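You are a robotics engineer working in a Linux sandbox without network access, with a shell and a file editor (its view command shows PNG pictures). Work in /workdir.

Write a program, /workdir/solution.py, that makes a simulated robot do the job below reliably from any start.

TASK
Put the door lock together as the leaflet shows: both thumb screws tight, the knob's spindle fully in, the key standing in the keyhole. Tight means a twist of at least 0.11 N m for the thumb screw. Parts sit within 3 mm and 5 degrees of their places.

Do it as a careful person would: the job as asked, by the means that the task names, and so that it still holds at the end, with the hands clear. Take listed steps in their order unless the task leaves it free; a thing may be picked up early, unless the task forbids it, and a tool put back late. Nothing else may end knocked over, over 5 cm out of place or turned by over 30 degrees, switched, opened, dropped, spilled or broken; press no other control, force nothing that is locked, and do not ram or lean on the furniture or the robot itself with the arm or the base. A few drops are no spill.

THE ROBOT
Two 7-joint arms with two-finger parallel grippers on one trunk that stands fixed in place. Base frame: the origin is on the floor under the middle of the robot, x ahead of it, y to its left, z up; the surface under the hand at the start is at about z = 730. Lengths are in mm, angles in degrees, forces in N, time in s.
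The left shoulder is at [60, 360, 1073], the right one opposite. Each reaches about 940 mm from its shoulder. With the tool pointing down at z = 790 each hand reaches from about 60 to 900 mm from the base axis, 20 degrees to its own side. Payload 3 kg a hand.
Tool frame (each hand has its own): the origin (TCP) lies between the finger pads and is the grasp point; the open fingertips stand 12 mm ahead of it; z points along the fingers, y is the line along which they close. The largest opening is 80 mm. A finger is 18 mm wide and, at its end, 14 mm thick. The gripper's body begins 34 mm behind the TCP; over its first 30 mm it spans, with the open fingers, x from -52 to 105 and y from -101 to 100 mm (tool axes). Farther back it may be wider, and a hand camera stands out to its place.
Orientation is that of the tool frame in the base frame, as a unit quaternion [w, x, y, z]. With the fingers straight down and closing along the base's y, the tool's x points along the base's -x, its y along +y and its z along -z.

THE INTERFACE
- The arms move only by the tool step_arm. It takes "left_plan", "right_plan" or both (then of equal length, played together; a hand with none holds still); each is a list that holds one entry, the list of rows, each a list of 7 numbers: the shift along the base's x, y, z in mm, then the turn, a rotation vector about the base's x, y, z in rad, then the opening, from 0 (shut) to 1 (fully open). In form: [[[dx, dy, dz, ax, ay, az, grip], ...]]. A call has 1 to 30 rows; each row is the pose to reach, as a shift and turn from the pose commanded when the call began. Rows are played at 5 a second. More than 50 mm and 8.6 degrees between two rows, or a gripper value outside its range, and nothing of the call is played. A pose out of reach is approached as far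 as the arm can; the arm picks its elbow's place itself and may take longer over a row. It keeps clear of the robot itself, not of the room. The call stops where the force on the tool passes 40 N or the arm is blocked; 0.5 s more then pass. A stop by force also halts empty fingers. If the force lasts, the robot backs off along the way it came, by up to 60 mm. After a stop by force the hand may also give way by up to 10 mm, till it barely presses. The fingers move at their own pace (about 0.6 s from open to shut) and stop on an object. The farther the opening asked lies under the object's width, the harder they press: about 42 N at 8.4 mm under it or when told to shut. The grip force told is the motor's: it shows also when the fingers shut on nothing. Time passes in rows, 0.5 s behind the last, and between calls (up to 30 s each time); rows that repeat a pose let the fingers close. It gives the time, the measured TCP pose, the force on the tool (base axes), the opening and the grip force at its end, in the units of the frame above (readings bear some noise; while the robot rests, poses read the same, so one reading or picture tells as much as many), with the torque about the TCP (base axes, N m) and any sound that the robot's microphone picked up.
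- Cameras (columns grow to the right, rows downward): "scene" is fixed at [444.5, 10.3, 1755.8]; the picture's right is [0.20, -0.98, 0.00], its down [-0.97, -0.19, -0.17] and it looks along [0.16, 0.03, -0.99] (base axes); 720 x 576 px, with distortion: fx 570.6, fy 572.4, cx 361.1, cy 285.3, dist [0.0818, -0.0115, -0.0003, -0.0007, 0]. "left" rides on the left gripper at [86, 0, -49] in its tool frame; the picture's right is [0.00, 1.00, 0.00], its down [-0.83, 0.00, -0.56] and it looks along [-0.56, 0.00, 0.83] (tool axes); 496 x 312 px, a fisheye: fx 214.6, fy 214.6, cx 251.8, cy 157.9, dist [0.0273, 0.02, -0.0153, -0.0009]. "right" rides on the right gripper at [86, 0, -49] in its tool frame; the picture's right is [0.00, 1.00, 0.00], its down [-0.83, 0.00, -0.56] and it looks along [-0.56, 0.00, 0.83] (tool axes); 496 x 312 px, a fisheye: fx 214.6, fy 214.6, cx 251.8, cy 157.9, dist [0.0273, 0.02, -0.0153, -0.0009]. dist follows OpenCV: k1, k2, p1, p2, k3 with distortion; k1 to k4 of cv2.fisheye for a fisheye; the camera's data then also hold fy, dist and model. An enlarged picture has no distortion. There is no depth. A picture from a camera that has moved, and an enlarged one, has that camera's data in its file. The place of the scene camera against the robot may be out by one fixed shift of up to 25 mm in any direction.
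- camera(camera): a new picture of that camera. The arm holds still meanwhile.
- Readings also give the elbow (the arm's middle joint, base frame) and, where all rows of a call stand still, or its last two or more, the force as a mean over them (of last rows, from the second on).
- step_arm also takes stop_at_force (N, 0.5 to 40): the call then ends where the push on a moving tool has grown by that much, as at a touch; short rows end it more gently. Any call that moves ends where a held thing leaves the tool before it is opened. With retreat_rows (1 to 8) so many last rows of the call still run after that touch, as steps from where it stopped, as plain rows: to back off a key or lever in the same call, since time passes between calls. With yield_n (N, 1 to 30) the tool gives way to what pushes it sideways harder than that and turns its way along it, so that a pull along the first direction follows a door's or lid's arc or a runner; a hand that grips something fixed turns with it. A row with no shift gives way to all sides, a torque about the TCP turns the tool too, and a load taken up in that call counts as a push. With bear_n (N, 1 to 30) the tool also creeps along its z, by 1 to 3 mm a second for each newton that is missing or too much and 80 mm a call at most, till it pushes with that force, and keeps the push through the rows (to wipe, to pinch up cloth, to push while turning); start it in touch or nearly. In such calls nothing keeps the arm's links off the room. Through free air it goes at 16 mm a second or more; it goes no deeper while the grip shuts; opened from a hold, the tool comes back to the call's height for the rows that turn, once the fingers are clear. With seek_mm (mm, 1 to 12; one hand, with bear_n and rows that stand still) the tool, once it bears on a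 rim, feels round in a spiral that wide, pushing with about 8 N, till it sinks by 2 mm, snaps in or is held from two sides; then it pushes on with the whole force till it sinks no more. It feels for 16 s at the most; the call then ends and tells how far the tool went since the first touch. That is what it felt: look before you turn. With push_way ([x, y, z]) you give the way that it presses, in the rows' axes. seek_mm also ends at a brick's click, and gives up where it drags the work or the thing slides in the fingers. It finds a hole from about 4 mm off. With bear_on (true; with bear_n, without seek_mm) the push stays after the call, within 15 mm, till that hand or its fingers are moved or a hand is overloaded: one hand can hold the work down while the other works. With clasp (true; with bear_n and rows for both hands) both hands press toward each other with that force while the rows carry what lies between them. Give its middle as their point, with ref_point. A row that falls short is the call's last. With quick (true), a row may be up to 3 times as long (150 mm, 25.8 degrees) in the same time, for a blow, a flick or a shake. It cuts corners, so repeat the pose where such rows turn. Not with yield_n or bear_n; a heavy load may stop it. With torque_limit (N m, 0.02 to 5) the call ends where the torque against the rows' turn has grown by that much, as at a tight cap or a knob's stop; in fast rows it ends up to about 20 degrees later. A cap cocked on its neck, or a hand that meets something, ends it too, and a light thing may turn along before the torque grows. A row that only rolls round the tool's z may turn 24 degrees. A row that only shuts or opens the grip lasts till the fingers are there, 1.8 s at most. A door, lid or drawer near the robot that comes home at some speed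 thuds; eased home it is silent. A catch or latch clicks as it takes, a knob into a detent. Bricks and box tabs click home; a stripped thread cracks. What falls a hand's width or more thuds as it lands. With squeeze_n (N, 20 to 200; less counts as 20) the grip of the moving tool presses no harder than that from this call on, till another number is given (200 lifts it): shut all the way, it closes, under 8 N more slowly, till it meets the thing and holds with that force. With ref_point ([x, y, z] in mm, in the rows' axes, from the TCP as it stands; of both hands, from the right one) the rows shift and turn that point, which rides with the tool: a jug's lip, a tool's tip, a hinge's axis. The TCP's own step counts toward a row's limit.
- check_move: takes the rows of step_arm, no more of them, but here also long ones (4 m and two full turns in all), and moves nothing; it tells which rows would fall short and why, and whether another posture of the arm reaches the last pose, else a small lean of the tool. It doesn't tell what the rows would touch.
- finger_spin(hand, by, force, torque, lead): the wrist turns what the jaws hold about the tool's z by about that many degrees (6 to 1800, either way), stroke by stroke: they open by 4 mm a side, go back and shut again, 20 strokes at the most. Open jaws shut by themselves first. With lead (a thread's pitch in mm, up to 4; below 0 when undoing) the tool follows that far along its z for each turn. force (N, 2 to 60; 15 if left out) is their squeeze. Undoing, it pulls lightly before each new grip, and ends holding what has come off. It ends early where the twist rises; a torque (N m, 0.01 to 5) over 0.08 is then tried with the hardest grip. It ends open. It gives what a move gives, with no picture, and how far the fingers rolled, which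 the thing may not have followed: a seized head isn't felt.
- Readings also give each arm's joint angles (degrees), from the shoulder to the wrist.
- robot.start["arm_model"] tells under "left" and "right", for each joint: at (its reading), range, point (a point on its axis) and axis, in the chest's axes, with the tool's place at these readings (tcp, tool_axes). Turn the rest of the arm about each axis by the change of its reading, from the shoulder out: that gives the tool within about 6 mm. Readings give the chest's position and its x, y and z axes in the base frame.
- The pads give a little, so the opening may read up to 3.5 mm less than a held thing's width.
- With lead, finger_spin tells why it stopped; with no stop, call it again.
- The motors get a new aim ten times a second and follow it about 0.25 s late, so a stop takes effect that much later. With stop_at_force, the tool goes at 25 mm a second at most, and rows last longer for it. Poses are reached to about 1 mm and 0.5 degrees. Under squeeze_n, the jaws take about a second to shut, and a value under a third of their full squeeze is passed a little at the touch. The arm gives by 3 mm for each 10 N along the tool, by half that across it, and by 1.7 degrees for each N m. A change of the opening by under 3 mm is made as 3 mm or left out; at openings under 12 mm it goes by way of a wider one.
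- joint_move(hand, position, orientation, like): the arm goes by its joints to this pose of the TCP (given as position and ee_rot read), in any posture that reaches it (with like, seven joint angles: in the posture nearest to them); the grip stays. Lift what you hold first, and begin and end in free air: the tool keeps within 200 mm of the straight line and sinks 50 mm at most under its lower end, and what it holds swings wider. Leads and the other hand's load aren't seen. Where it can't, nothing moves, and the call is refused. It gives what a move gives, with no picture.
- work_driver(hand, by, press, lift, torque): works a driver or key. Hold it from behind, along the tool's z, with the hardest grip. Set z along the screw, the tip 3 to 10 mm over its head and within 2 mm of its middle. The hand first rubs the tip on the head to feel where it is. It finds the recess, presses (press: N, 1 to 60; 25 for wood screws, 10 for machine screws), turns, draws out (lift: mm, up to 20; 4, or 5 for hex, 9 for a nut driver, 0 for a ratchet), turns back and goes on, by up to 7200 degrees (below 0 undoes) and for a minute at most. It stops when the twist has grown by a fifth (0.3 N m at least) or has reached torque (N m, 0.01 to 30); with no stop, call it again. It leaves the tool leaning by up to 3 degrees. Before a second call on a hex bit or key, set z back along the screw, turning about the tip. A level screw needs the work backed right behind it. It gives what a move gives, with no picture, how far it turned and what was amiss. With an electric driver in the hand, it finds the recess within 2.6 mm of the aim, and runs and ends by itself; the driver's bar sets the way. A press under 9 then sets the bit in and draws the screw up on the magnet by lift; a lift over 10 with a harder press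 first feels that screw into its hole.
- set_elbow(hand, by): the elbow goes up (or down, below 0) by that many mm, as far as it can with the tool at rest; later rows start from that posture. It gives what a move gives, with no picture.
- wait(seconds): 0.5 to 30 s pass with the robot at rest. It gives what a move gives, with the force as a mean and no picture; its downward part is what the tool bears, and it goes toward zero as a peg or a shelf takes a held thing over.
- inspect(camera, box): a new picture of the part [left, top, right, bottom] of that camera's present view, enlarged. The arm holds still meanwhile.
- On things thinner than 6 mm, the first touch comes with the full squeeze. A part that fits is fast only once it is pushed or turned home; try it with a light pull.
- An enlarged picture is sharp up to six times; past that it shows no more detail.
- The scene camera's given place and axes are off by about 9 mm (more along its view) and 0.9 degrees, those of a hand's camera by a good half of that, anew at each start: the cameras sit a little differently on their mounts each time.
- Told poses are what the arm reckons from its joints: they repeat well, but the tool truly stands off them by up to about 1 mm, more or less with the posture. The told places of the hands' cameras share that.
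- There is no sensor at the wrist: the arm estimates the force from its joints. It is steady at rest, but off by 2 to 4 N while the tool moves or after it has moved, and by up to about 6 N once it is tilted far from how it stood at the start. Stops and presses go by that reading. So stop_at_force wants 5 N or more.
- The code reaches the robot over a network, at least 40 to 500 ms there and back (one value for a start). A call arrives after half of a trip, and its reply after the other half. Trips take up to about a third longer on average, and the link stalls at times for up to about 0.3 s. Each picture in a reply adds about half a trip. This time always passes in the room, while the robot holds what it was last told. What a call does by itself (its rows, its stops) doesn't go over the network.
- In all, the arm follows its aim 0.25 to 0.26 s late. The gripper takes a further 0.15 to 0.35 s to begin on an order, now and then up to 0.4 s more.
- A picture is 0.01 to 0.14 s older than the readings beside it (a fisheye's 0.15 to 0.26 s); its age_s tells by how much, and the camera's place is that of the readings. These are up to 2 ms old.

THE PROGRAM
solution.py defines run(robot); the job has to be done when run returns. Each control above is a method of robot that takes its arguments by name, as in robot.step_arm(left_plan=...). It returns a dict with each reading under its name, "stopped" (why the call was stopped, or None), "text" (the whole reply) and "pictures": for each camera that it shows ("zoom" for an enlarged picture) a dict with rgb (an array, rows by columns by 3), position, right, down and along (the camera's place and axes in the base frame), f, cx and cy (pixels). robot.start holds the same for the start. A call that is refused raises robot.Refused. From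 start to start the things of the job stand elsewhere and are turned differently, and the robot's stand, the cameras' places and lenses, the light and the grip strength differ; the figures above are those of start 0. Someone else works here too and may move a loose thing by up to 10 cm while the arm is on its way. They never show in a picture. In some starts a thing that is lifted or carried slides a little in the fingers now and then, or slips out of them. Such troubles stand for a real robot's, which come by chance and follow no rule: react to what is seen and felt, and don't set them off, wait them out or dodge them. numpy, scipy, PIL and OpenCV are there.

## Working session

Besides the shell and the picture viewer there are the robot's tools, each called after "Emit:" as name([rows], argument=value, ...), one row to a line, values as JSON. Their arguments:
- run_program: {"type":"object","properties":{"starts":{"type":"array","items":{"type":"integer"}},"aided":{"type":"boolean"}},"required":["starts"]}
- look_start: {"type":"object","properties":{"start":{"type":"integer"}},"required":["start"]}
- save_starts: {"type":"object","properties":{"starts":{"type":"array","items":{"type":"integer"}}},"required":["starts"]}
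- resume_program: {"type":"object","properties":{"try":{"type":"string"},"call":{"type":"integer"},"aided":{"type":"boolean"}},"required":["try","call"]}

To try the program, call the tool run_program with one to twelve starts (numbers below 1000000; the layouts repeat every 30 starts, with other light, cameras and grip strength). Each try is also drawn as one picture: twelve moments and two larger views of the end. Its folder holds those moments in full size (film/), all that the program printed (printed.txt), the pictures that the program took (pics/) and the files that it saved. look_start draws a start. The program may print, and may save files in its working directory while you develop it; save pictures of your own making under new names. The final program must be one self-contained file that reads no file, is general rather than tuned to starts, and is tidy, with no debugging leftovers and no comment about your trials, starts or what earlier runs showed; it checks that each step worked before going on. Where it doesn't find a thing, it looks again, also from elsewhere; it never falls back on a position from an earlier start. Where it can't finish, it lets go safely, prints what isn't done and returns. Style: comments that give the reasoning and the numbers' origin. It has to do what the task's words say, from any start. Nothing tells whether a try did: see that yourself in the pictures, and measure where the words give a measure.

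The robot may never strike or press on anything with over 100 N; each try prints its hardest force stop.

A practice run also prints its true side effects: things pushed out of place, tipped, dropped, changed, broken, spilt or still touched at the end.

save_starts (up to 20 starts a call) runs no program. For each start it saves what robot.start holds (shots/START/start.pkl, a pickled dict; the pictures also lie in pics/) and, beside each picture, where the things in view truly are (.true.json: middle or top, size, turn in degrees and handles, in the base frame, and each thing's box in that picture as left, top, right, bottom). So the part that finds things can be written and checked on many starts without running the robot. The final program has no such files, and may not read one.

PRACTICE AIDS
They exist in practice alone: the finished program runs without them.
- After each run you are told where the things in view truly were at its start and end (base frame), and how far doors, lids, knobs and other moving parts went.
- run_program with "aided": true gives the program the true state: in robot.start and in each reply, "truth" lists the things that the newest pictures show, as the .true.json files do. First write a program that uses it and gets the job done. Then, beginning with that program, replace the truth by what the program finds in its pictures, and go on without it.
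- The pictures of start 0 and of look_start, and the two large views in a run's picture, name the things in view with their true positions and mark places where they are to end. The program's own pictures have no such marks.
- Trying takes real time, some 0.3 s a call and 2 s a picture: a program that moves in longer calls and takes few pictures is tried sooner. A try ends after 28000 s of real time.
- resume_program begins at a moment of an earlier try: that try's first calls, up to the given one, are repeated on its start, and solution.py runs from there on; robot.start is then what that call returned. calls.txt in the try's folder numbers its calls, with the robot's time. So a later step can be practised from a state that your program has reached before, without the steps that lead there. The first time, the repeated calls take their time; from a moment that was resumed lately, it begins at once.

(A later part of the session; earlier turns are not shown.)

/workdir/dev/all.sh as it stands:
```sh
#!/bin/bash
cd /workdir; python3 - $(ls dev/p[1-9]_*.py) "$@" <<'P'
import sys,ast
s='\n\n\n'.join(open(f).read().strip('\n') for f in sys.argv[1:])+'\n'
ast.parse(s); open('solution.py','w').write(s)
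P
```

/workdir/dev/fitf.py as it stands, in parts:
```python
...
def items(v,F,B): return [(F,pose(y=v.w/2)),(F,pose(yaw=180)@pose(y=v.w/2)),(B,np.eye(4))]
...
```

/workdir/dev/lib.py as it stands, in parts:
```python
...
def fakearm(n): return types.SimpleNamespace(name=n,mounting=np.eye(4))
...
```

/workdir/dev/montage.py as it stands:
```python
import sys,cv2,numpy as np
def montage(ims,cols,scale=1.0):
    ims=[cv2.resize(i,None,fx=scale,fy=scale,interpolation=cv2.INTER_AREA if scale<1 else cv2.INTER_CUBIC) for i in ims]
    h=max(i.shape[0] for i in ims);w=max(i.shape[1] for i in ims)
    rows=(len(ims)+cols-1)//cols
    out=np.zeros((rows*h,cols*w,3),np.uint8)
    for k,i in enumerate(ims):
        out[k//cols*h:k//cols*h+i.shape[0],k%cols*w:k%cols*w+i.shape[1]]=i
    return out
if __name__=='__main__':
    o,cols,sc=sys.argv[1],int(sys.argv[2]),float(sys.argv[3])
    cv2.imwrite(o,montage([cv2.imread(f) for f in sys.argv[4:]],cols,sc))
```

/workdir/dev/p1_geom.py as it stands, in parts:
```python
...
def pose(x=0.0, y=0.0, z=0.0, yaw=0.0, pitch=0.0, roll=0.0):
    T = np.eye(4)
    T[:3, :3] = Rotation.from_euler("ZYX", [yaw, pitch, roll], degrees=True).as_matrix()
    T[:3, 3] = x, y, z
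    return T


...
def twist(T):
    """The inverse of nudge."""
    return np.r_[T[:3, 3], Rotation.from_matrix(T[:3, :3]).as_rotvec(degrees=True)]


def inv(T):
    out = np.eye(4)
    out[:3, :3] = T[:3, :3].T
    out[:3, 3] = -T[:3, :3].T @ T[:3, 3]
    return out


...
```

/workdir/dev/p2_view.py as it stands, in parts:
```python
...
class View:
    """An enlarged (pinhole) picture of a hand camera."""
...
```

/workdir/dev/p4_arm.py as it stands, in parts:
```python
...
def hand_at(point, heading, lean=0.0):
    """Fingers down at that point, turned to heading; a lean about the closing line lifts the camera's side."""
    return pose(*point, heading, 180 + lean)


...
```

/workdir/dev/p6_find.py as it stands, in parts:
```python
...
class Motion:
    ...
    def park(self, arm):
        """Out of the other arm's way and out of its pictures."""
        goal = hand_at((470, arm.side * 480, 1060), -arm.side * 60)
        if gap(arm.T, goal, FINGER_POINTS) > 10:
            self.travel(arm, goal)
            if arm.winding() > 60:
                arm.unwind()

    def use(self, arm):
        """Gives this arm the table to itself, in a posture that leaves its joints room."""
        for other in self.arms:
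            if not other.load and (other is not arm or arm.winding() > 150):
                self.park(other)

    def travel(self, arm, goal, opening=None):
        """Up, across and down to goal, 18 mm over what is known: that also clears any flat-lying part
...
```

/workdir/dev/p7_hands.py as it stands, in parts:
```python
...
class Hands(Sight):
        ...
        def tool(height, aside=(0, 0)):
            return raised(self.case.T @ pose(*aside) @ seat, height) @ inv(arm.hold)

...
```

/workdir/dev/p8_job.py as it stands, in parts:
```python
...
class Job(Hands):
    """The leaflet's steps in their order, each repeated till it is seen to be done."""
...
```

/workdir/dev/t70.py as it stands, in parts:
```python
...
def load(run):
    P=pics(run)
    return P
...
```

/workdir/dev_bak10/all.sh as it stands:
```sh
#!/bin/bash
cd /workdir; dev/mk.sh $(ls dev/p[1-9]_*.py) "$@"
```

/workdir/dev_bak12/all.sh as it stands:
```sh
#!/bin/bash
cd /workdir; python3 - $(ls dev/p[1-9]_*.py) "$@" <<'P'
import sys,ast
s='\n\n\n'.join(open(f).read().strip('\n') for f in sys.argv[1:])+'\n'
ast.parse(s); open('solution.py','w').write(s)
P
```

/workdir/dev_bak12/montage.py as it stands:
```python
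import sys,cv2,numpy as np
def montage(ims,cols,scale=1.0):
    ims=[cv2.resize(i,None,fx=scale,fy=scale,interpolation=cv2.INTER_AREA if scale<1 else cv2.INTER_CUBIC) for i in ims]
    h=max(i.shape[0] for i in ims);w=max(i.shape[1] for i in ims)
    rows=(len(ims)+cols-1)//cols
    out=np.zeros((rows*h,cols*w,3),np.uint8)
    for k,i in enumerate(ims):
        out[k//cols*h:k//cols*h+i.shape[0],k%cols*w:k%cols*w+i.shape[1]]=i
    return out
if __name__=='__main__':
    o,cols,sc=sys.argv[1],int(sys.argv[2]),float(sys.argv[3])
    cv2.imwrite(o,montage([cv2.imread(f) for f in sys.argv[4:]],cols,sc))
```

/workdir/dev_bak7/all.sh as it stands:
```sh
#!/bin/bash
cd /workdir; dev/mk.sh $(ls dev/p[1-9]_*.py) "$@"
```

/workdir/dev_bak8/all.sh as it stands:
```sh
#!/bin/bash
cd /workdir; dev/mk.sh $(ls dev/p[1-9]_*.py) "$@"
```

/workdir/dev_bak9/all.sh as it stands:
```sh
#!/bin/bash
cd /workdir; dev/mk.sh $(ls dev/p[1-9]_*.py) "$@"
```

```bash
cd /workdir && python3 - <<'E'
import pickle
s=pickle.load(open('shots/208/start.pkl','rb'))
print(s.keys()); print(s['text'][:3000]); print({k:v for k,v in s['pictures']['right'].items() if k!='rgb'})
E
cat > dev/e70.py <<'E'
import pickle
def run(robot):
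    job=Job(robot); out=[]
    for arm in job.arms:
        job.use(arm)
        for at,heading,lean in (((600,arm.side*430,1000),0,0),((600,arm.side*430,1000),-arm.side*90,0),((600,arm.side*430,1000),180,0),((600,arm.side*430,1000),180,34),((650,arm.side*100,950),180,34),((650,arm.side*100,950),0,34),((700,-arm.side*100,900),0,0)):
            job.travel(arm,hand_at(at,heading,lean))
            r=robot.inspect(camera=arm.name,box=[200,100,300,200])
            p={k:v for k,v in r['pictures']['zoom'].items() if k!='rgb'}
            out.append((arm.name,arm.reply[arm.name+'_position'],arm.reply[arm.name+'_ee_rot'],p,[k for k in r]))
    for arm in job.arms: job.park(arm)
    pickle.dump(out,open('mount.pkl','wb'))
E
dev/all.sh dev/e70.py
```

```text
dict_keys(['stopped', 'text', 't', 'left_position', 'left_ee_rot', 'left_contact_force', 'left_torque', 'left_grip_width', 'left_gripper_force', 'left_joint angles', 'left_elbow', 'right_position', 'right_ee_rot', 'right_contact_force', 'right_torque', 'right_grip_width', 'right_gripper_force', 'right_joint angles', 'right_elbow', 'chest position', 'chest axes', 'pictures', 'arm_model'])
t: 0.0
left_position: [555.0, 341.5, 972.0]
left_ee_rot: [0.001, 0.001, 1.0, 0.0]
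left_contact_force: [0.0, 0.0, 0.0]
left_torque: [0.0, 0.0, 0.0]
left_grip_width: 79.9
left_gripper_force: 0.0
left_joint angles: [1.9, -1.2, 0.3, 135.9, 0.0, 45.2, 2.1]
left_elbow: [135.9, 356.9, 1391.1]
right_position: [676.2, -117.4, 1002.1]
right_ee_rot: [0.001, 0.0, 1.0, 0.0]
right_contact_force: [0.0, 0.0, 0.0]
right_torque: [0.0, 0.0, 0.0]
right_grip_width: 79.9
right_gripper_force: 0.2
right_joint angles: [18.1, 23.3, 3.9, 96.9, -1.8, 59.8, 22.6]
right_elbow: [249.2, -292.1, 1331.1]
chest position: [-0.3, 0.1, 1072.8]
chest axes: [[1.0, 0.0, 0.0], [0.0, 1.0, 0.0], [0.0, 0.0, 1.0]]
{'position': array([ 592.7, -117. , 1046.6]), 'right': array([-3.e-04,  1.e+00,  4.e-04]), 'down': array([0.8262, 0.    , 0.5633]), 'along': array([ 5.633e-01,  4.000e-04, -8.262e-01]), 'f': 214.6, 'cx': 251.8, 'cy': 157.9, 'fy': 214.6, 'dist': array([ 0.0273,  0.02  , -0.0153, -0.0009]), 'model': 'fisheye', 'age_s': 0.224}
```

Emit:
run_program(starts=[208,27,10,0])

```text
start 208: the program ran to its end; ended at 78 s after 35 calls; force stops 0; side effects: none; picture: runs/045_start208/film.png
truly, at the start (base frame, mm): lock case middle [711.0, 159.0, 742.0], turned -90.0 degrees; dead bolt middle [568.0, 234.0, 737.0], turned 75.0 degrees; latch bolt middle [682.0, 403.0, 737.0], turned -100.0 degrees; square-holed follower middle [872.0, 120.0, 739.0], turned 19.0 degrees; latch spring middle [543.0, -19.0, 737.0], turned -108.0 degrees; lock lever middle [774.0, 443.0, 751.0], turned 10.0 degrees; lock lever middle [784.0, 389.0, 751.0], turned 10.0 degrees; lock lever middle [794.0, 335.0, 751.0], turned 10.0 degrees; lock cover middle [779.0, -81.0, 755.0], turned -66.0 degrees; door knob middle [563.0, -182.0, 767.0], turned -95.0 degrees; iron key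 middle [647.0, -122.0, 774.0], turned -87.0 degrees; thumb screw middle [642.0, -32.0, 767.0], turned -87.0 degrees; thumb screw middle [645.0, -77.0, 767.0], turned -87.0 degrees; screw holder middle [646.0, -107.0, 748.0], turned -87.0 degrees; cover holder middle [750.0, -123.0, 739.0], turned -85.0 degrees; lever holder middle [788.0, 390.0, 740.0], turned -80.0 degrees
truly, at the end (base frame, mm): lock case middle [711.0, 159.0, 742.0], turned -90.0 degrees; dead bolt middle [568.0, 234.0, 737.0], turned 75.0 degrees; latch bolt middle [682.0, 403.0, 737.0], turned -100.0 degrees; square-holed follower middle [872.0, 120.0, 739.0], turned 19.0 degrees; latch spring middle [543.0, -19.0, 737.0], turned -108.0 degrees; lock lever middle [774.0, 443.0, 751.0], turned 10.0 degrees; lock lever middle [784.0, 389.0, 751.0], turned 10.0 degrees; lock lever middle [794.0, 335.0, 751.0], turned 10.0 degrees; lock cover middle [779.0, -81.0, 755.0], turned -66.0 degrees; door knob middle [563.0, -182.0, 767.0], turned -95.0 degrees; iron key middle [647.0, -122.0, 774.0], turned -87.0 degrees; thumb screw middle [642.0, -32.0, 767.0], turned -87.0 degrees; thumb screw middle [645.0, -77.0, 767.0], turned -87.0 degrees

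start 27: the program ran to its end; ended at 82 s after 35 calls; force stops 0; side effects: none; picture: runs/045_start27/film.png
truly, at the start (base frame, mm): lock case middle [645.0, 38.0, 742.0], turned 94.0 degrees; dead bolt middle [799.0, -6.0, 737.0], turned -87.0 degrees; latch bolt middle [678.0, 241.0, 737.0], turned -68.0 degrees; square-holed follower middle [590.0, 231.0, 739.0], turned 104.0 degrees; latch spring middle [890.0, 52.0, 737.0], turned -62.0 degrees; lock lever middle [801.0, 330.0, 751.0], turned -3.0 degrees; lock lever middle [799.0, 275.0, 751.0], turned -3.0 degrees; lock lever middle [796.0, 220.0, 751.0], turned -3.0 degrees; lock cover middle [869.0, -65.0, 745.0], turned 94.0 degrees; door knob middle [731.0, -433.0, 767.0], turned 137.0 degrees; iron key middle [701.0, -219.0, 774.0], turned -75.0 degrees; thumb screw middle [678.0, -132.0, 767.0], turned -75.0 degrees; thumb screw middle [690.0, -176.0, 767.0], turned -75.0 degrees; screw holder middle [697.0, -205.0, 748.0], turned -75.0 degrees; cover holder middle [829.0, -199.0, 739.0], turned -91.0 degrees
truly, at the end (base frame, mm): lock case middle [645.0, 38.0, 742.0], turned 94.0 degrees; dead bolt middle [799.0, -6.0, 737.0], turned -87.0 degrees; latch bolt middle [678.0, 241.0, 737.0], turned -68.0 degrees; square-holed follower middle [590.0, 231.0, 739.0], turned 104.0 degrees; latch spring middle [890.0, 52.0, 737.0], turned -62.0 degrees; lock lever middle [801.0, 330.0, 751.0], turned -3.0 degrees; lock lever middle [799.0, 275.0, 751.0], turned -3.0 degrees; lock lever middle [796.0, 220.0, 751.0], turned -3.0 degrees; lock cover middle [869.0, -65.0, 745.0], turned 94.0 degrees; door knob middle [731.0, -433.0, 767.0], turned 137.0 degrees;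 iron key middle [701.0, -219.0, 774.0], turned -75.0 degrees; thumb screw middle [678.0, -132.0, 767.0], turned -75.0 degrees; thumb screw middle [690.0, -176.0, 767.0], turned -75.0 degrees

start 10: the program ran to its end; ended at 67 s after 35 calls; force stops 0; side effects: none; picture: runs/045_start10/film.png
truly, at the start (base frame, mm): lock case middle [692.0, -13.0, 742.0], turned 2.0 degrees; dead bolt middle [633.0, 265.0, 737.0], turned 152.0 degrees; latch bolt middle [679.0, 153.0, 737.0], turned -8.0 degrees; square-holed follower middle [847.0, 46.0, 739.0], turned 87.0 degrees; latch spring middle [879.0, -105.0, 737.0], turned -173.0 degrees; lock lever middle [817.0, 340.0, 751.0], turned -10.0 degrees; lock lever middle [808.0, 286.0, 751.0], turned -10.0 degrees; lock lever middle [799.0, 232.0, 751.0], turned -10.0 degrees; lock cover middle [847.0, -221.0, 753.0], turned 89.0 degrees; door knob middle [726.0, -411.0, 767.0], turned -46.0 degrees; iron key middle [687.0, -245.0, 774.0], turned -67.0 degrees; thumb screw middle [652.0, -162.0, 767.0], turned -67.0 degrees; thumb screw middle [670.0, -203.0, 767.0], turned -67.0 degrees; screw holder middle [681.0, -231.0, 748.0], turned -67.0 degrees; lever holder middle [812.0, 286.0, 740.0], turned -100.0 degrees
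truly, at the end (base frame, mm): lock case middle [692.0, -13.0, 742.0], turned 2.0 degrees; dead bolt middle [633.0, 265.0, 737.0], turned 152.0 degrees; latch bolt middle [679.0, 153.0, 737.0], turned -8.0 degrees; square-holed follower middle [847.0, 46.0, 739.0], turned 87.0 degrees; latch spring middle [879.0, -105.0, 737.0], turned -173.0 degrees; lock lever middle [817.0, 340.0, 751.0], turned -10.0 degrees; lock lever middle [808.0, 286.0, 751.0], turned -10.0 degrees; lock lever middle [799.0, 232.0, 751.0], turned -10.0 degrees; lock cover middle [847.0, -221.0, 753.0], turned 89.0 degrees; door knob middle [726.0, -411.0, 767.0], turned -46.0 degrees; iron key middle [687.0, -245.0, 774.0], turned -67.0 degrees; thumb screw middle [652.0, -162.0, 767.0], turned -67.0 degrees; thumb screw middle [670.0, -203.0, 767.0], turned -67.0 degrees

start 0: the program ran to its end; ended at 67 s after 35 calls; force stops 0; side effects: none; picture: runs/045_start0/film.png
truly, at the start (base frame, mm): lock case middle [726.0, 135.0, 742.0], turned -68.0 degrees; dead bolt middle [623.0, 333.0, 737.0], turned -72.0 degrees; latch bolt middle [714.0, 416.0, 737.0], turned 72.0 degrees; square-holed follower middle [616.0, 204.0, 739.0], turned 152.0 degrees; latch spring middle [756.0, -12.0, 737.0], turned 150.0 degrees; lock lever middle [829.0, 402.0, 751.0], turned -4.0 degrees; lock lever middle [825.0, 347.0, 751.0], turned -4.0 degrees; lock lever middle [822.0, 293.0, 751.0], turned -4.0 degrees; lock cover middle [792.0, -136.0, 755.0], turned 177.0 degrees; door knob middle [570.0, -193.0, 767.0], turned -126.0 degrees; iron key middle [649.0, -187.0, 774.0], turned -90.0 degrees; thumb screw middle [648.0, -97.0, 767.0], turned -90.0 degrees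; thumb screw middle [648.0, -142.0, 767.0], turned -90.0 degrees; screw holder middle [649.0, -172.0, 748.0], turned -90.0 degrees; cover holder middle [775.0, -149.0, 739.0], turned -78.0 degrees; lever holder middle [829.0, 347.0, 740.0], turned -94.0 degrees
truly, at the end (base frame, mm): lock case middle [726.0, 135.0, 742.0], turned -68.0 degrees; dead bolt middle [623.0, 333.0, 737.0], turned -72.0 degrees; latch bolt middle [714.0, 416.0, 737.0], turned 72.0 degrees; square-holed follower middle [616.0, 204.0, 739.0], turned 152.0 degrees; latch spring middle [756.0, -12.0, 737.0], turned 150.0 degrees; lock lever middle [829.0, 402.0, 751.0], turned -4.0 degrees; lock lever middle [825.0, 347.0, 751.0], turned -4.0 degrees; lock lever middle [822.0, 293.0, 751.0], turned -4.0 degrees; lock cover middle [792.0, -136.0, 755.0], turned 177.0 degrees; door knob middle [570.0, -193.0, 767.0], turned -126.0 degrees; iron key middle [649.0, -187.0, 774.0], turned -90.0 degrees; thumb screw middle [648.0, -97.0, 767.0], turned -90.0 degrees; thumb screw middle [648.0, -142.0, 767.0], turned -90.0 degrees
```

```bash
cd /workdir && dev/all.sh && cat > dev/t73.py <<'E'
from lib import *
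for n in (208,27,10,0):
    D=pickle.load(open(f'/workdir/runs/045_start{n}/mount.pkl','rb'))
    print(D[0][4])
    for side in ('left','right'):
        A=[];b=[];A2=[];rot=[]
        for name,pos,q,p,_ in D:
            if name!=side: continue
            p=dict(p,rgb=np.zeros((8,8,3),np.uint8)); v=View(p,fakearm(side))
            w,x,y,z=q; T=pose(*pos); T[:3,:3]=Rotation.from_quat([x,y,z,w]).as_matrix()
            d=v.tool[:3,3]-T[:3,3]; r=twist(v.tool@inv(T))[3:]
            print('   ',np.round(pos),d,r)
            A.append(np.c_[np.eye(3),v.told[:3,:3]]); b.append(d); A2.append(np.c_[np.eye(3),v.told[:3,2]])
        A=np.vstack(A);b=np.concatenate(b);A2=np.vstack(A2)
        x=np.linalg.lstsq(A,b,rcond=None)[0]; x2=np.linalg.lstsq(A2,b,rcond=None)[0]
        print(n,side,'base',x[:3],'cam',x[3:],'res',(A@x-b).std().round(2),'| along only',x2,(A2@x2-b).std().round(2))
E
cd dev && OMP_NUM_THREADS=1 python3 t73.py
```

```text
['stopped', 'text', '4.77 times; it has an f, cx and cy of its own', 'pictures']
    [ 600.  430. 1000.] [-0.73  0.31  0.32] [0.01 0.04 0.05]
    [ 600.  430. 1000.] [-0.81  0.68 -0.14] [-0.07  0.03  0.04]
    [ 600.  430. 1000.] [-0.72  1.   -0.06] [-0.02 -0.09  0.1 ]
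    [ 599.  430. 1000.] [-0.61  0.94  0.16] [-0.02 -0.   -0.01]
    [651.  99. 950.] [-1.04  0.98  0.43] [-0.04  0.03  0.01]
    [650. 100. 950.] [-0.34  0.51  0.18] [ 0.05 -0.02 -0.17]
    [ 700. -100.  900.] [-0.84  0.7   0.41] [0.03 0.04 0.01]
208 left base [-0.66  0.72 -0.21] cam [-0.22  0.19 -0.38] res 0.16 | along only [-0.72  0.73  0.13 -0.06] 0.22
    [ 600. -430. 1000.] [ 2.72  0.23 -3.99] [ 0.05 -0.13  0.01]
    [ 600. -430. 1000.] [ 0.05  3.02 -4.26] [ 0.01 -0.02 -0.04]
    [ 600. -430. 1000.] [-2.62  0.57 -4.24] [ 0.06  0.02 -0.01]
    [ 600. -430. 1000.] [-0.06  0.5  -5.22] [0.03 0.02 0.04]
    [ 650. -100.  949.] [-0.08  0.29 -5.3 ] [0.06 0.01 0.06]
    [ 650. -100.  950.] [-0.    0.47 -5.2 ] [0.01 0.09 0.05]
    [699. 100. 900.] [ 2.59  0.4  -3.99] [ 0.05  0.01 -0.06]
208 right base [-0.    0.4  -0.43] cam [-0.04  0.07  4.65] res 0.13 | along only [-0.01  0.39 -0.3   4.77] 0.13
['stopped', 'text', '4.77 times; it has an f, cx and cy of its own', 'pictures']
    [ 600.  431. 1000.] [-3.48 -1.31 -1.87] [ 0.15 -0.02 -0.01]
    [ 600.  429. 1000.] [-0.05  3.1  -2.38] [ 0.2  -0.01  0.11]
    [ 600.  431. 1000.] [ 3.84 -1.02 -1.96] [ 0.08 -0.04  0.09]
    [ 600.  429. 1000.] [ 4.49 -0.55  0.26] [ 0.11 -0.04 -0.01]
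    [650. 100. 950.] [ 4.31 -0.69  0.2 ] [ 0.02 -0.08  0.09]
    [650. 101. 950.] [-4.15 -0.58  0.33] [0.06 0.04 0.01]
    [ 699. -100.  900.] [-3.6  -0.76 -1.96] [ 0.03 -0.   -0.01]
27 left base [ 0.13 -0.79 -0.  ] cam [-0.08 -4.25 -0.35] res 0.18 | along only [ 0.77 -0.83 -7.57 -7.22] 1.61
    [ 600. -430. 1000.] [ 0.   -0.64 -0.22] [0.14 0.   0.15]
    [ 600. -430. 1000.] [-0.01 -0.15 -0.22] [ 0.05 -0.02  0.05]
    [ 600. -430. 1000.] [ 0.33 -0.06 -0.33] [ 0.02 -0.04 -0.11]
    [ 600. -430.  999.] [-0.16  0.17 -0.21] [ 0.12 -0.08  0.07]
    [650. -99. 950.] [-0.1  -0.34 -0.39] [0.05 0.01 0.03]
    [ 650. -101.  950.] [-0.15 -0.43 -0.17] [0.12 0.04 0.02]
    [700. 101. 900.] [-0.25 -0.54 -0.24] [0.11 0.05 0.03]
27 right base [-0.06 -0.27 -0.45] cam [-0.2   0.03 -0.21] res 0.14 | along only [-0.03 -0.27 -0.42 -0.18] 0.18
['stopped', 'text', '4.77 times; it has an f, cx and cy of its own', 'pictures']
    [ 600.  430. 1000.] [ 0.01 -1.28  0.52] [-0.03 -0.13 -0.1 ]
    [ 600.  430. 1000.] [ 0.47 -1.11  0.35] [ 0.02 -0.02 -0.05]
    [ 600.  430. 1000.] [ 0.63 -0.88  0.35] [ 0.03 -0.15 -0.05]
    [ 601.  430. 1000.] [ 0.13 -0.94  0.14] [ 0.03 -0.07 -0.06]
    [650.  99. 950.] [-0.03 -0.94  0.02] [ 0.03 -0.05 -0.09]
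    [649. 101. 950.] [ 0.97 -0.98  0.09] [ 0.01 -0.04 -0.03]
    [ 700. -100.  900.] [ 0.24 -1.2   0.67] [ 0.05 -0.05 -0.04]
10 left base [ 0.46 -1.07 -0.77] cam [-0.1   0.49 -1.01] res 0.15 | along only [ 0.36 -1.06  0.12 -0.2 ] 0.24
    [ 600. -430. 1000.] [ 1.   -0.66 -1.96] [ 0.02 -0.11 -0.13]
    [ 600. -430. 1000.] [ 0.08  0.6  -2.21] [ 0.04 -0.01 -0.09]
    [ 600. -430. 1000.] [-1.24 -0.31 -2.6 ] [ 0.03 -0.07 -0.12]
    [ 600. -430. 1000.] [-0.04 -0.36 -2.62] [-0.05 -0.08  0.1 ]
    [ 650. -100.  950.] [-0.46 -0.49 -2.77] [-0.06 -0.16 -0.03]
    [ 649. -101.  950.] [-0.12 -0.47 -2.56] [-0.07 -0.07 -0.04]
    [700. 100. 900.] [ 0.81 -0.7  -2.31] [-0.01 -0.01 -0.  ]
10 right base [-0.16 -0.5  -0.82] cam [-0.13  0.07  1.82] res 0.14 | along only [-0.15 -0.5  -0.69  1.93] 0.16
['stopped', 'text', '4.77 times; it has an f, cx and cy of its own', 'pictures']
    [ 600.  430. 1000.] [ 0.79 -0.37  0.19] [0.04 0.01 0.05]
    [ 600.  430. 1000.] [ 0.76 -0.27 -0.02] [0.07 0.02 0.04]
    [ 600.  430. 1000.] [ 1.04 -0.19  0.24] [ 0.1  -0.04  0.05]
    [ 600.  431. 1000.] [ 0.74 -0.35  0.38] [-0.   -0.   -0.01]
    [650.  99. 949.] [ 0.73  0.19 -0.01] [0.03 0.01 0.01]
    [649. 100. 950.] [ 1.06 -0.15  0.29] [-0.06  0.01 -0.06]
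    [ 700. -100.  900.] [ 0.88 -0.19  0.42] [0.   0.01 0.03]
0 left base [ 0.9  -0.2  -0.13] cam [-0.07  0.16 -0.32] res 0.14 | along only [ 0.86 -0.2   0.15 -0.06] 0.16
    [ 600. -430. 1000.] [ 0.68 -0.35 -0.49] [ 0.03 -0.09  0.08]
    [ 600. -431. 1000.] [ 0.15 -0.39 -0.23] [ 0.09 -0.03  0.08]
    [ 600. -429. 1000.] [ 0.14 -0.31 -0.4 ] [ 0.01 -0.04 -0.07]
    [ 600. -430. 1000.] [-0.15 -0.45 -0.37] [ 0.02  0.03 -0.08]
    [ 649. -100.  950.] [ 0.3  -0.49 -0.44] [ 0.1  -0.05  0.01]
    [ 650. -100.  949.] [ 0.65 -0.04 -0.22] [ 0.08 -0.01  0.03]
    [700. 100. 900.] [ 0.24 -0.32 -0.41] [ 0.07 -0.04 -0.03]
0 right base [ 0.33 -0.35 -0.65] cam [ 0.1   0.25 -0.22] res 0.14 | along only [ 0.27 -0.35 -0.19  0.19] 0.18
```

```bash
cd /workdir && sed -n 335,600p runs/043_start225/log.txt | grep -v 'stops so far: 1, the hardest at 81 N$' | awk '!/  fit/ || / v[12] / || / v[4-9] /' | cut -c1-200 | grep -v 'fit [0-9]* case' | head -80
```

```text
[565s c286]   fit 287 lever hand v1 n474 s0.88 d [-0.02  0.07 -0.04 -0.   -0.    0.09] sd [0.39 0.15 0.28 0.55 0.27 0.36]
[565s c286]   fit 288 lever hand v1 n481 s0.89 d [ 0.18  0.1  -0.19  0.07  0.11  0.21] sd [1.11 0.17 0.77 1.01 0.58 0.46]
[565s c286]   held [-17.49 -12.62  43.83  -0.1    0.3   -0.52] None
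[569s c290]   fit 290 lever hand v1 n473 s0.87 d [-0.01  0.03  0.04  0.   -0.01  0.03] sd [0.39 0.15 0.28 0.55 0.29 0.32]
[569s c290]   fit 291 lever hand v1 n476 s0.87 d [-0.52  0.    0.42  0.12 -0.29  0.02] sd [1.03 0.18 0.71 1.07 0.57 0.44]
[569s c290]   held [-18.39 -12.85  28.33  -0.06  -0.19   0.07] None
[575s c295]   fit 293 lever hand v1 n424 s0.90 d [ 0.05 -0.11  0.08  0.04 -0.07 -0.13] sd [0.39 0.14 0.28 0.55 0.32 0.29]
[575s c295]   fit 294 lever hand v1 n414 s0.90 d [-0.12 -0.11  0.21  0.08 -0.19 -0.12] sd [1.02 0.16 0.7  1.04 0.61 0.39]
[575s c295]   held [-18.16 -12.88  11.06   0.31  -0.05  -0.3 ] None
[581s c302]   fit 297 lever  v1 n473 s0.88 d [-0.14 -0.26  0.46 -0.02 -0.07 -0.15] sd [0.22 0.39 0.56 0.61 0.83 0.27]
[581s c302] seated lever [-0.15  0.32  0.49 -0.05  0.05 -0.15]
[581s c302] ## checkpoint 3 call 302
[581s c302] == lever left cost 11.2 at [784. 328. 747.] tilt 28 grasp [26.19 -1.63 11.69] [  -3.   -2.   -0. -104.] 78.02955881112689 0.5 wind 13
[592s c304]   fit 298 lever  v1 n413 s0.87 d [ 0.28 -0.02 -0.55 -0.1   0.04 -0.06] sd [0.19 0.32 1.18 0.91 1.25 0.44]
[595s c306]   fit 299 lever  v2 n843 s0.82 d [-0.1  -0.    0.16  0.31  0.2  -0.13] sd [0.15 0.17 0.45 0.65 0.86 0.37]
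[602s c309] TROUBLE the fingers closed to 0.0 mm, not on the lever
[606s c311] find again case [660.4   60.28 741.86]
[617s c316] found again case [660.47  60.21 741.63] tilt 0
[617s c316] find again lever [784.08 327.72 747.09]
[638s c324]   fit 341 lever  v1 n307 s0.69 d [-0.04 -0.1   0.01 -0.   -0.    0.  ] sd [0.19 0.11 0.36 0.2  0.2  0.17]
[638s c324]   fit 342 lever  v1 n255 s0.75 d [-0.13  0.02  0.01  0.   -0.01  0.02] sd [0.21 0.1  0.36 0.2  0.2  0.17]
[638s c324]   fit 343 lever  v1 n292 s0.77 d [-0.22  0.08 -0.02 -0.01 -0.04 -0.07] sd [0.14 0.2  0.35 0.2  0.19 0.18]
[638s c324] examined lever [784.08 327.72 747.09] -> [749.13 305.32 743.82] tilt 2 s 0.73
[638s c324] found again lever [749.13 305.32 743.82] tilt 2
[638s c324] == lever left cost 13.2 at [749. 305. 744.] tilt 2 grasp [15.29  1.41 14.24] [   6.  -26.    0. -165.] 25.084502641115236 2.5 wind 51
[660s c326]   fit 344 lever  v1 n453 s0.89 d [-0.26 -0.69 -2.08 -0.1  -0.48  0.28] sd [0.2  0.1  1.07 1.39 1.23 0.26]
[662s c328]   fit 345 lever  v2 n849 s0.70 d [-0.38  0.11 -0.04 -0.01  0.01 -0.19] sd [0.17 0.1  0.52 1.37 0.77 0.23]
[666s c330]   ! step_arm {'stop_at_force': 7} stopped in row 6 (left hand): the force on the tool changed by as much as was asked
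[666s c330] TROUBLE the fingers met something on the way down to the lever
[670s c332] find again case [660.47  60.21 741.63]
[684s c337] found again case [660.45  60.28 741.61] tilt 0
[684s c337] find again lever [748.5  304.74 741.7 ]
[704s c345]   fit 387 lever  v1 n288 s0.67 d [ 0.04 -0.   -0.02 -0.    0.01 -0.  ] sd [0.19 0.12 0.34 0.2  0.19 0.17]
[704s c345]   fit 388 lever  v1 n289 s0.86 d [ 0.01  0.05 -0.07  0.   -0.01 -0.02] sd [0.16 0.09 0.35 0.2  0.19 0.16]
[704s c345]   fit 389 lever  v1 n300 s0.92 d [-0.15 -0.03 -0.04  0.   -0.    0.  ] sd [0.14 0.15 0.34 0.2  0.19 0.15]
[704s c345] examined lever [748.5  304.74 741.7 ] -> [748.94 305.17 742.84] tilt 0 s 0.81
[704s c345] found again lever [748.94 305.17 742.84] tilt 0
[704s c345] == lever left cost 13.3 at [749. 305. 743.] tilt 0 grasp [14.78  1.15 15.66] [   7.  -24.    0. -165.] 24.938199290241187 0.5 wind 56
[722s c347]   fit 390 lever  v1 n415 s0.89 d [ 0.06 -0.22 -0.17 -0.   -0.01 -0.09] sd [0.16 0.1  0.58 0.3  0.29 0.25]
[724s c349]   fit 391 lever  v2 n853 s0.75 d [-0.19  0.08 -0.08  0.    0.02 -0.04] sd [0.14 0.11 0.51 0.3  0.29 0.23]
[729s c351]   ! step_arm {'stop_at_force': 7} stopped in row 7 (left hand): the force on the tool changed by as much as was asked
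[729s c351] TROUBLE the fingers met something on the way down to the lever
[732s c353] find again case [660.45  60.28 741.61]
[746s c358] found again case [660.49  60.29 741.47] tilt 0
[746s c358] find again lever [748.81 305.04 742.6 ]
[788s c380]   fit 433 lever  v1 n290 s0.71 d [ 0.06 -0.01  0.    0.    0.   -0.  ] sd [0.19 0.1  0.34 0.2  0.19 0.17]
[788s c380]   fit 434 lever  v1 n261 s0.83 d [ 0.03  0.06 -0.08  0.   -0.01 -0.02] sd [0.17 0.09 0.35 0.2  0.19 0.16]
[788s c380]   fit 435 lever  v1 n296 s0.92 d [-0.1  -0.05 -0.06  0.01  0.    0.01] sd [0.13 0.15 0.34 0.2  0.19 0.15]
[788s c380] examined lever [750.81 307.04 739.65] -> [749.01 305.09 743.09] tilt 1 s 0.82
[788s c380] found again lever [749.01 305.09 743.09] tilt 1
[788s c380] == lever left cost 15.0 at [749. 305. 743.] tilt 1 grasp [ 6.78  0.26 15.64] [  1. -25.   0. 180.] 23.514821559905386 0.5 wind 56
[806s c382]   fit 436 lever  v1 n414 s0.90 d [-0.1  -0.27 -0.08  0.   -0.   -0.03] sd [0.14 0.09 0.59 0.3  0.3  0.25]
[808s c384]   fit 437 lever  v2 n865 s0.70 d [-0.    0.26 -0.19  0.    0.   -0.27] sd [0.11 0.13 0.43 0.3  0.29 0.3 ]
[815s c387]   ! step_arm {} stops so far: 1, the hardest at 81 N | stopped in row 1 (left hand): the force on the tool passed its limit at 81 N (the readings are from after the stop); the commanded po
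[815s c387] TROUBLE the fingers closed to 0.0 mm, not on the lever
[818s c389] find again case [660.49  60.29 741.47]
[832s c394] found again case [660.61  60.19 741.4 ] tilt 0
[832s c394] find again lever [748.91 305.08 742.82]
[874s c416]   fit 479 lever  v1 n289 s0.63 d [ 0.08  0.05 -0.01 -0.    0.01  0.01] sd [0.19 0.11 0.35 0.2  0.2  0.17]
[874s c416]   fit 480 lever  v1 n294 s0.76 d [-0.01  0.03 -0.06 -0.   -0.01 -0.02] sd [0.16 0.1  0.35 0.2  0.19 0.16]
[874s c416]   fit 481 lever  v1 n292 s0.87 d [-0.03 -0.04 -0.03  0.01 -0.   -0.  ] sd [0.12 0.15 0.34 0.2  0.19 0.16]
[874s c416] examined lever [764.91 313.08 739.65] -> [764.28 314.12 742.96] tilt 0 s 0.75
[874s c416] found again lever [764.28 314.12 742.96] tilt 0
[874s c416] == lever left cost 24.7 at [764. 314. 743.] tilt 0 grasp [25.57 -6.34 13.  ] [   0.    0.    0. -105.] 77.9759601288107 2.5 wind 54
[890s c418]   fit 482 lever  v1 n398 s0.88 d [ 0.22 -0.27  0.03  0.   -0.    0.08] sd [0.13 0.24 0.52 0.3  0.29 0.27]
[892s c420]   fit 483 lever  v2 n759 s0.86 d [-0.04  0.09  0.2  -0.03  0.02  0.04] sd [0.11 0.16 0.24 0.29 0.27 0.25]
[902s c427]   fit 484 lever hand v2 n894 s0.90 d [ 0.03 -0.02  0.21  0.2   0.13 -0.3 ] sd [0.26 0.13 0.19 0.36 0.53 0.57]
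[902s c427]   fit 485 lever hand v2 n901 s0.90 d [-0.05 -0.    0.27  0.32  0.22 -0.16] sd [0.4  0.17 0.29 0.56 0.71 0.92]
[902s c427] set_down lever [665. 178. 729.] tilt 0
[913s c430]   fit 486 lever hand v1 n457 s0.84 d [-0.03  0.01  0.06  0.01  0.01 -0.09] sd [0.32 0.17 0.23 0.42 0.74 0.66]
[913s c430]   fit 487 lever hand v1 n457 s0.84 d [-0.2   0.04  0.17  0.08 -0.01  0.07] sd [0.57 0.23 0.41 0.78 1.11 1.26]
```

```bash
cd /workdir && python3 dev/montage.py out/m.png 4 0.68 runs/043_start225/fits/{298,299,341,343,345,391,436,437,479,481,482,483}.jpg; cat dev/p3_models.py
```

```text
# ----------------------------------------------------------------------------
# The lock's parts, as measured in close pictures (to about 0.1 mm). Each has
# its origin on its underside and its axes along the case's when it is in place.
# ----------------------------------------------------------------------------

FLOOR, RIM = 2.7, 20.5  # top of the case's floor and of its walls
PIVOT, SPRING_PIN, HUB, KEYHOLE = (-18, -13), (12, 12), (-36.05, 15.05), (8, -33)
BOSSES = (60.1, 10.55), (-60.1, -37.05)
GUIDE_PINS = (-8, 16.6), (-15, 34.5), (-15, 47.7), (-33.5, 31.6), (-58.7, 41.1)


def stadium(r, x, y0, y1):
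    a = np.linspace(0, np.pi, 9)
    return np.r_[np.c_[x + r * np.cos(a), y1 + r * np.sin(a)], np.c_[x - r * np.cos(a), y0 - r * np.sin(a)]]


def keyhole(x, y):
    a = np.linspace(-2.55, 2.55, 13)
    return np.r_[np.c_[x - 3.8 * np.sin(a), y + 3.8 * np.cos(a)], [(x - 2.1, y - 13.2), (x + 2.1, y - 13.2)]]


CASE = Shape(grey=[
    prism([(76, -55), (76, -27.7), (73.2, -27.7), (73.2, -52.2), (-73.2, -52.2), (-73.2, 52.2), (73.2, 52.2),
           (73.2, 45.8), (76, 45.8), (76, 55), (-76, 55), (-76, -55)], 0, RIM),
    box(73.2, 76, 1.7, 22.4, 0, RIM), box(-74, 76, -53, 53, 0, FLOOR),
    *(lathe([(5.5, FLOOR), (5.5, 20.35)], *at, bore=2.5) for at in BOSSES),
    *(lathe([(2.6, FLOOR), (2.6, 21.25), (1.6, 24.25)], *at, n=14) for at in (PIVOT, SPRING_PIN)),
    *(lathe([(2, FLOOR), (2, 10.8), (1, 13.8)], *at, n=14) for at in GUIDE_PINS),
    lathe([(11.8, FLOOR), (11.8, 6.15)], *HUB, bore=9.55, n=24),
    lathe([(5.35, FLOOR), (5.35, 5.75)], *KEYHOLE, bore=3.7)])

DEAD_BOLT = Shape(
    brass=[box(22.2, 60, -13.7, 13.7, 0, 14.8), box(38, 44.1, -18, -13.7, 0, 11.9)],
    grey=[prism(rect(-58, 22.2, -10, 10), 0, 2.85, rect(-49.4, -32, -3.3, 3.3)),
          lathe([(2.4, 2.85), (2.4, 11.55), (1.4, 14.55)], n=14)])

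LEVER = Shape(brass=[prism(
    [(-6.9, 5.9), (30.3, 10.9), (60, 10.9), (60, -10.9), (36, -10.9), (24, -4.9), (12.2, -7.4), (-6.9, -4.9)],
    0, 2.85, circle(3.2, n=16),
    [(42.5, -3.35), (50.5, -3.35), (50.5, -6.6), (55.25, -6.6),
     (55.25, 6.6), (50.5, 6.6), (50.5, 3.35), (42.5, 3.35)])])

LATCH_BOLT = Shape(
    brass=[placed(pose(roll=90), prism([(0, 0), (36.2, 0), (36.2, 2.3), (25.1, 14.4), (0, 14.4)], -11, 11)),
           box(14.9, 19.8, -14.9, -11, 0, 11.5)],
    grey=[prism([(-108, 10.9), (-108, -6.7), (-101.3, -6.7), (-101.3, 3.3), (0, 3.3), (0, 10.9)], 0, 8.6)])

FOLLOWER = Shape(brass=[
    prism(circle(8.9, n=24), 0, 16.7, rect(-4.67, 4.67, -4.67, 4.67)),
    placed(pose(yaw=23.2), prism(np.r_[stadium(2.5, 0, 0, 18.3)[:9], [(-2.5, 7.9), (2.5, 7.9)]], 4.25, 10))])

SPRING = Shape(grey=[
    wire([(5.2 * math.cos(a), 5.2 * math.sin(a), 0.8 + 0.4 * a) for a in np.linspace(0, 10 * math.pi, 66)], 1),
    wire([(-1.75, -5, 1), (-23.75, 1.2, 1)], 1), wire([(4.75, 3, 1), (37.2, 15.8, 1)], 1)])

COVER = Shape(
    brass=[prism(rect(-73, 73, -51.9, 51.9), 3, 3.05, rect(-72.25, 72.25, -51.15, 51.15)),
           lathe([(16.1, 3), (16.1, 3.7), (13, 5.27), (12.6, 5.3), (12.6, 11.4), (11.6, 13.8)], *HUB, bore=6.4, n=24),
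           prism(stadium(7.5, 8, -43, -32.1), 3, 3.25, keyhole(*KEYHOLE))],
    grey=[prism(rect(-75.8, 75.8, -54.8, 54.8), 0, 3, *(circle(3.25, *at, 14) for at in (PIVOT, SPRING_PIN)),
                *(circle(3, *at, 14) for at in BOSSES))])

SCREW = Shape(brass=[lathe([(1.5, 0), (2.25, 1), (2.25, 9)], n=14),
                     lathe([(5.6, 9), (8.05, 11), (8.05, 18.55), (7.07, 20)])])

SQUARE = np.array([(4, -3.2), (4, 3.2), (3.2, 4), (-3.2, 4), (-4, 3.2), (-4, -3.2), (-3.2, -4), (3.2, -4)])
# The dome's very rim mirrors what lies behind it, so it shows (and is drawn here) 0.2 mm smaller than it is.
KNOB = Shape(
    brass=[lathe([(11, 27.9), (11, 30.9), (8.9, 32.9), (8.9, 41.9), (18.3, 46.4), (22.5, 53.4), (22.8, 58.5),
                  (20.8, 64.7), (14.9, 70.2), (7, 72.8), (2, 73.4)], n=24)],
    grey=[loft([(0.8 * SQUARE, 0), (SQUARE, 0.8), (SQUARE, 27.9)])])

KEY = Shape(grey=[
    lathe([(2.3, 0), (2.97, 0.7), (2.97, 40.9), (4.7, 42.9), (2.97, 44.95), (2.97, 50)], n=14),
    box(-1.36, 1.36, -11.95, -2.5, 5, 14.75),
    placed(pose(z=61.8, pitch=90), prism(circle(13.25), -2, 2, circle(8.2)))])

# What else stands on the table.
LEVER_HOLDER = Shape(wood=[box(-85, 85, -45, 45, 0, 8), *(box(x - 4, x + 4, -33, 30, 8, 20) for x in (-55, 0, 55))])
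COVER_HOLDER = Shape(wood=[box(-60, 60, -40, 40, 0, 6), *(box(x - 4, x + 4, -35, 35, 6, 18) for x in (-45, 45))])
SCREW_HOLDER = Shape(wood=[prism(rect(-100, 100, -30, 30), 0, 36, circle(6.5, 75), keyhole(15, 0))])
# Kept free about the case: the palm swings 105 mm around each screw that it turns.
WORKPLACE = Shape(grey=[lathe([(112, 0), (112, 9)], *at) for at in (*BOSSES, (0, 0))])
SOMETHING = Shape(grey=[lathe([(45, 0), (45, 25)])])  # felt, but not seen
LEAFLET = Shape(grey=[placed(pose(roll=90), prism([(0, 0), (193, 0), (96, 265)], -210, 210))])
```

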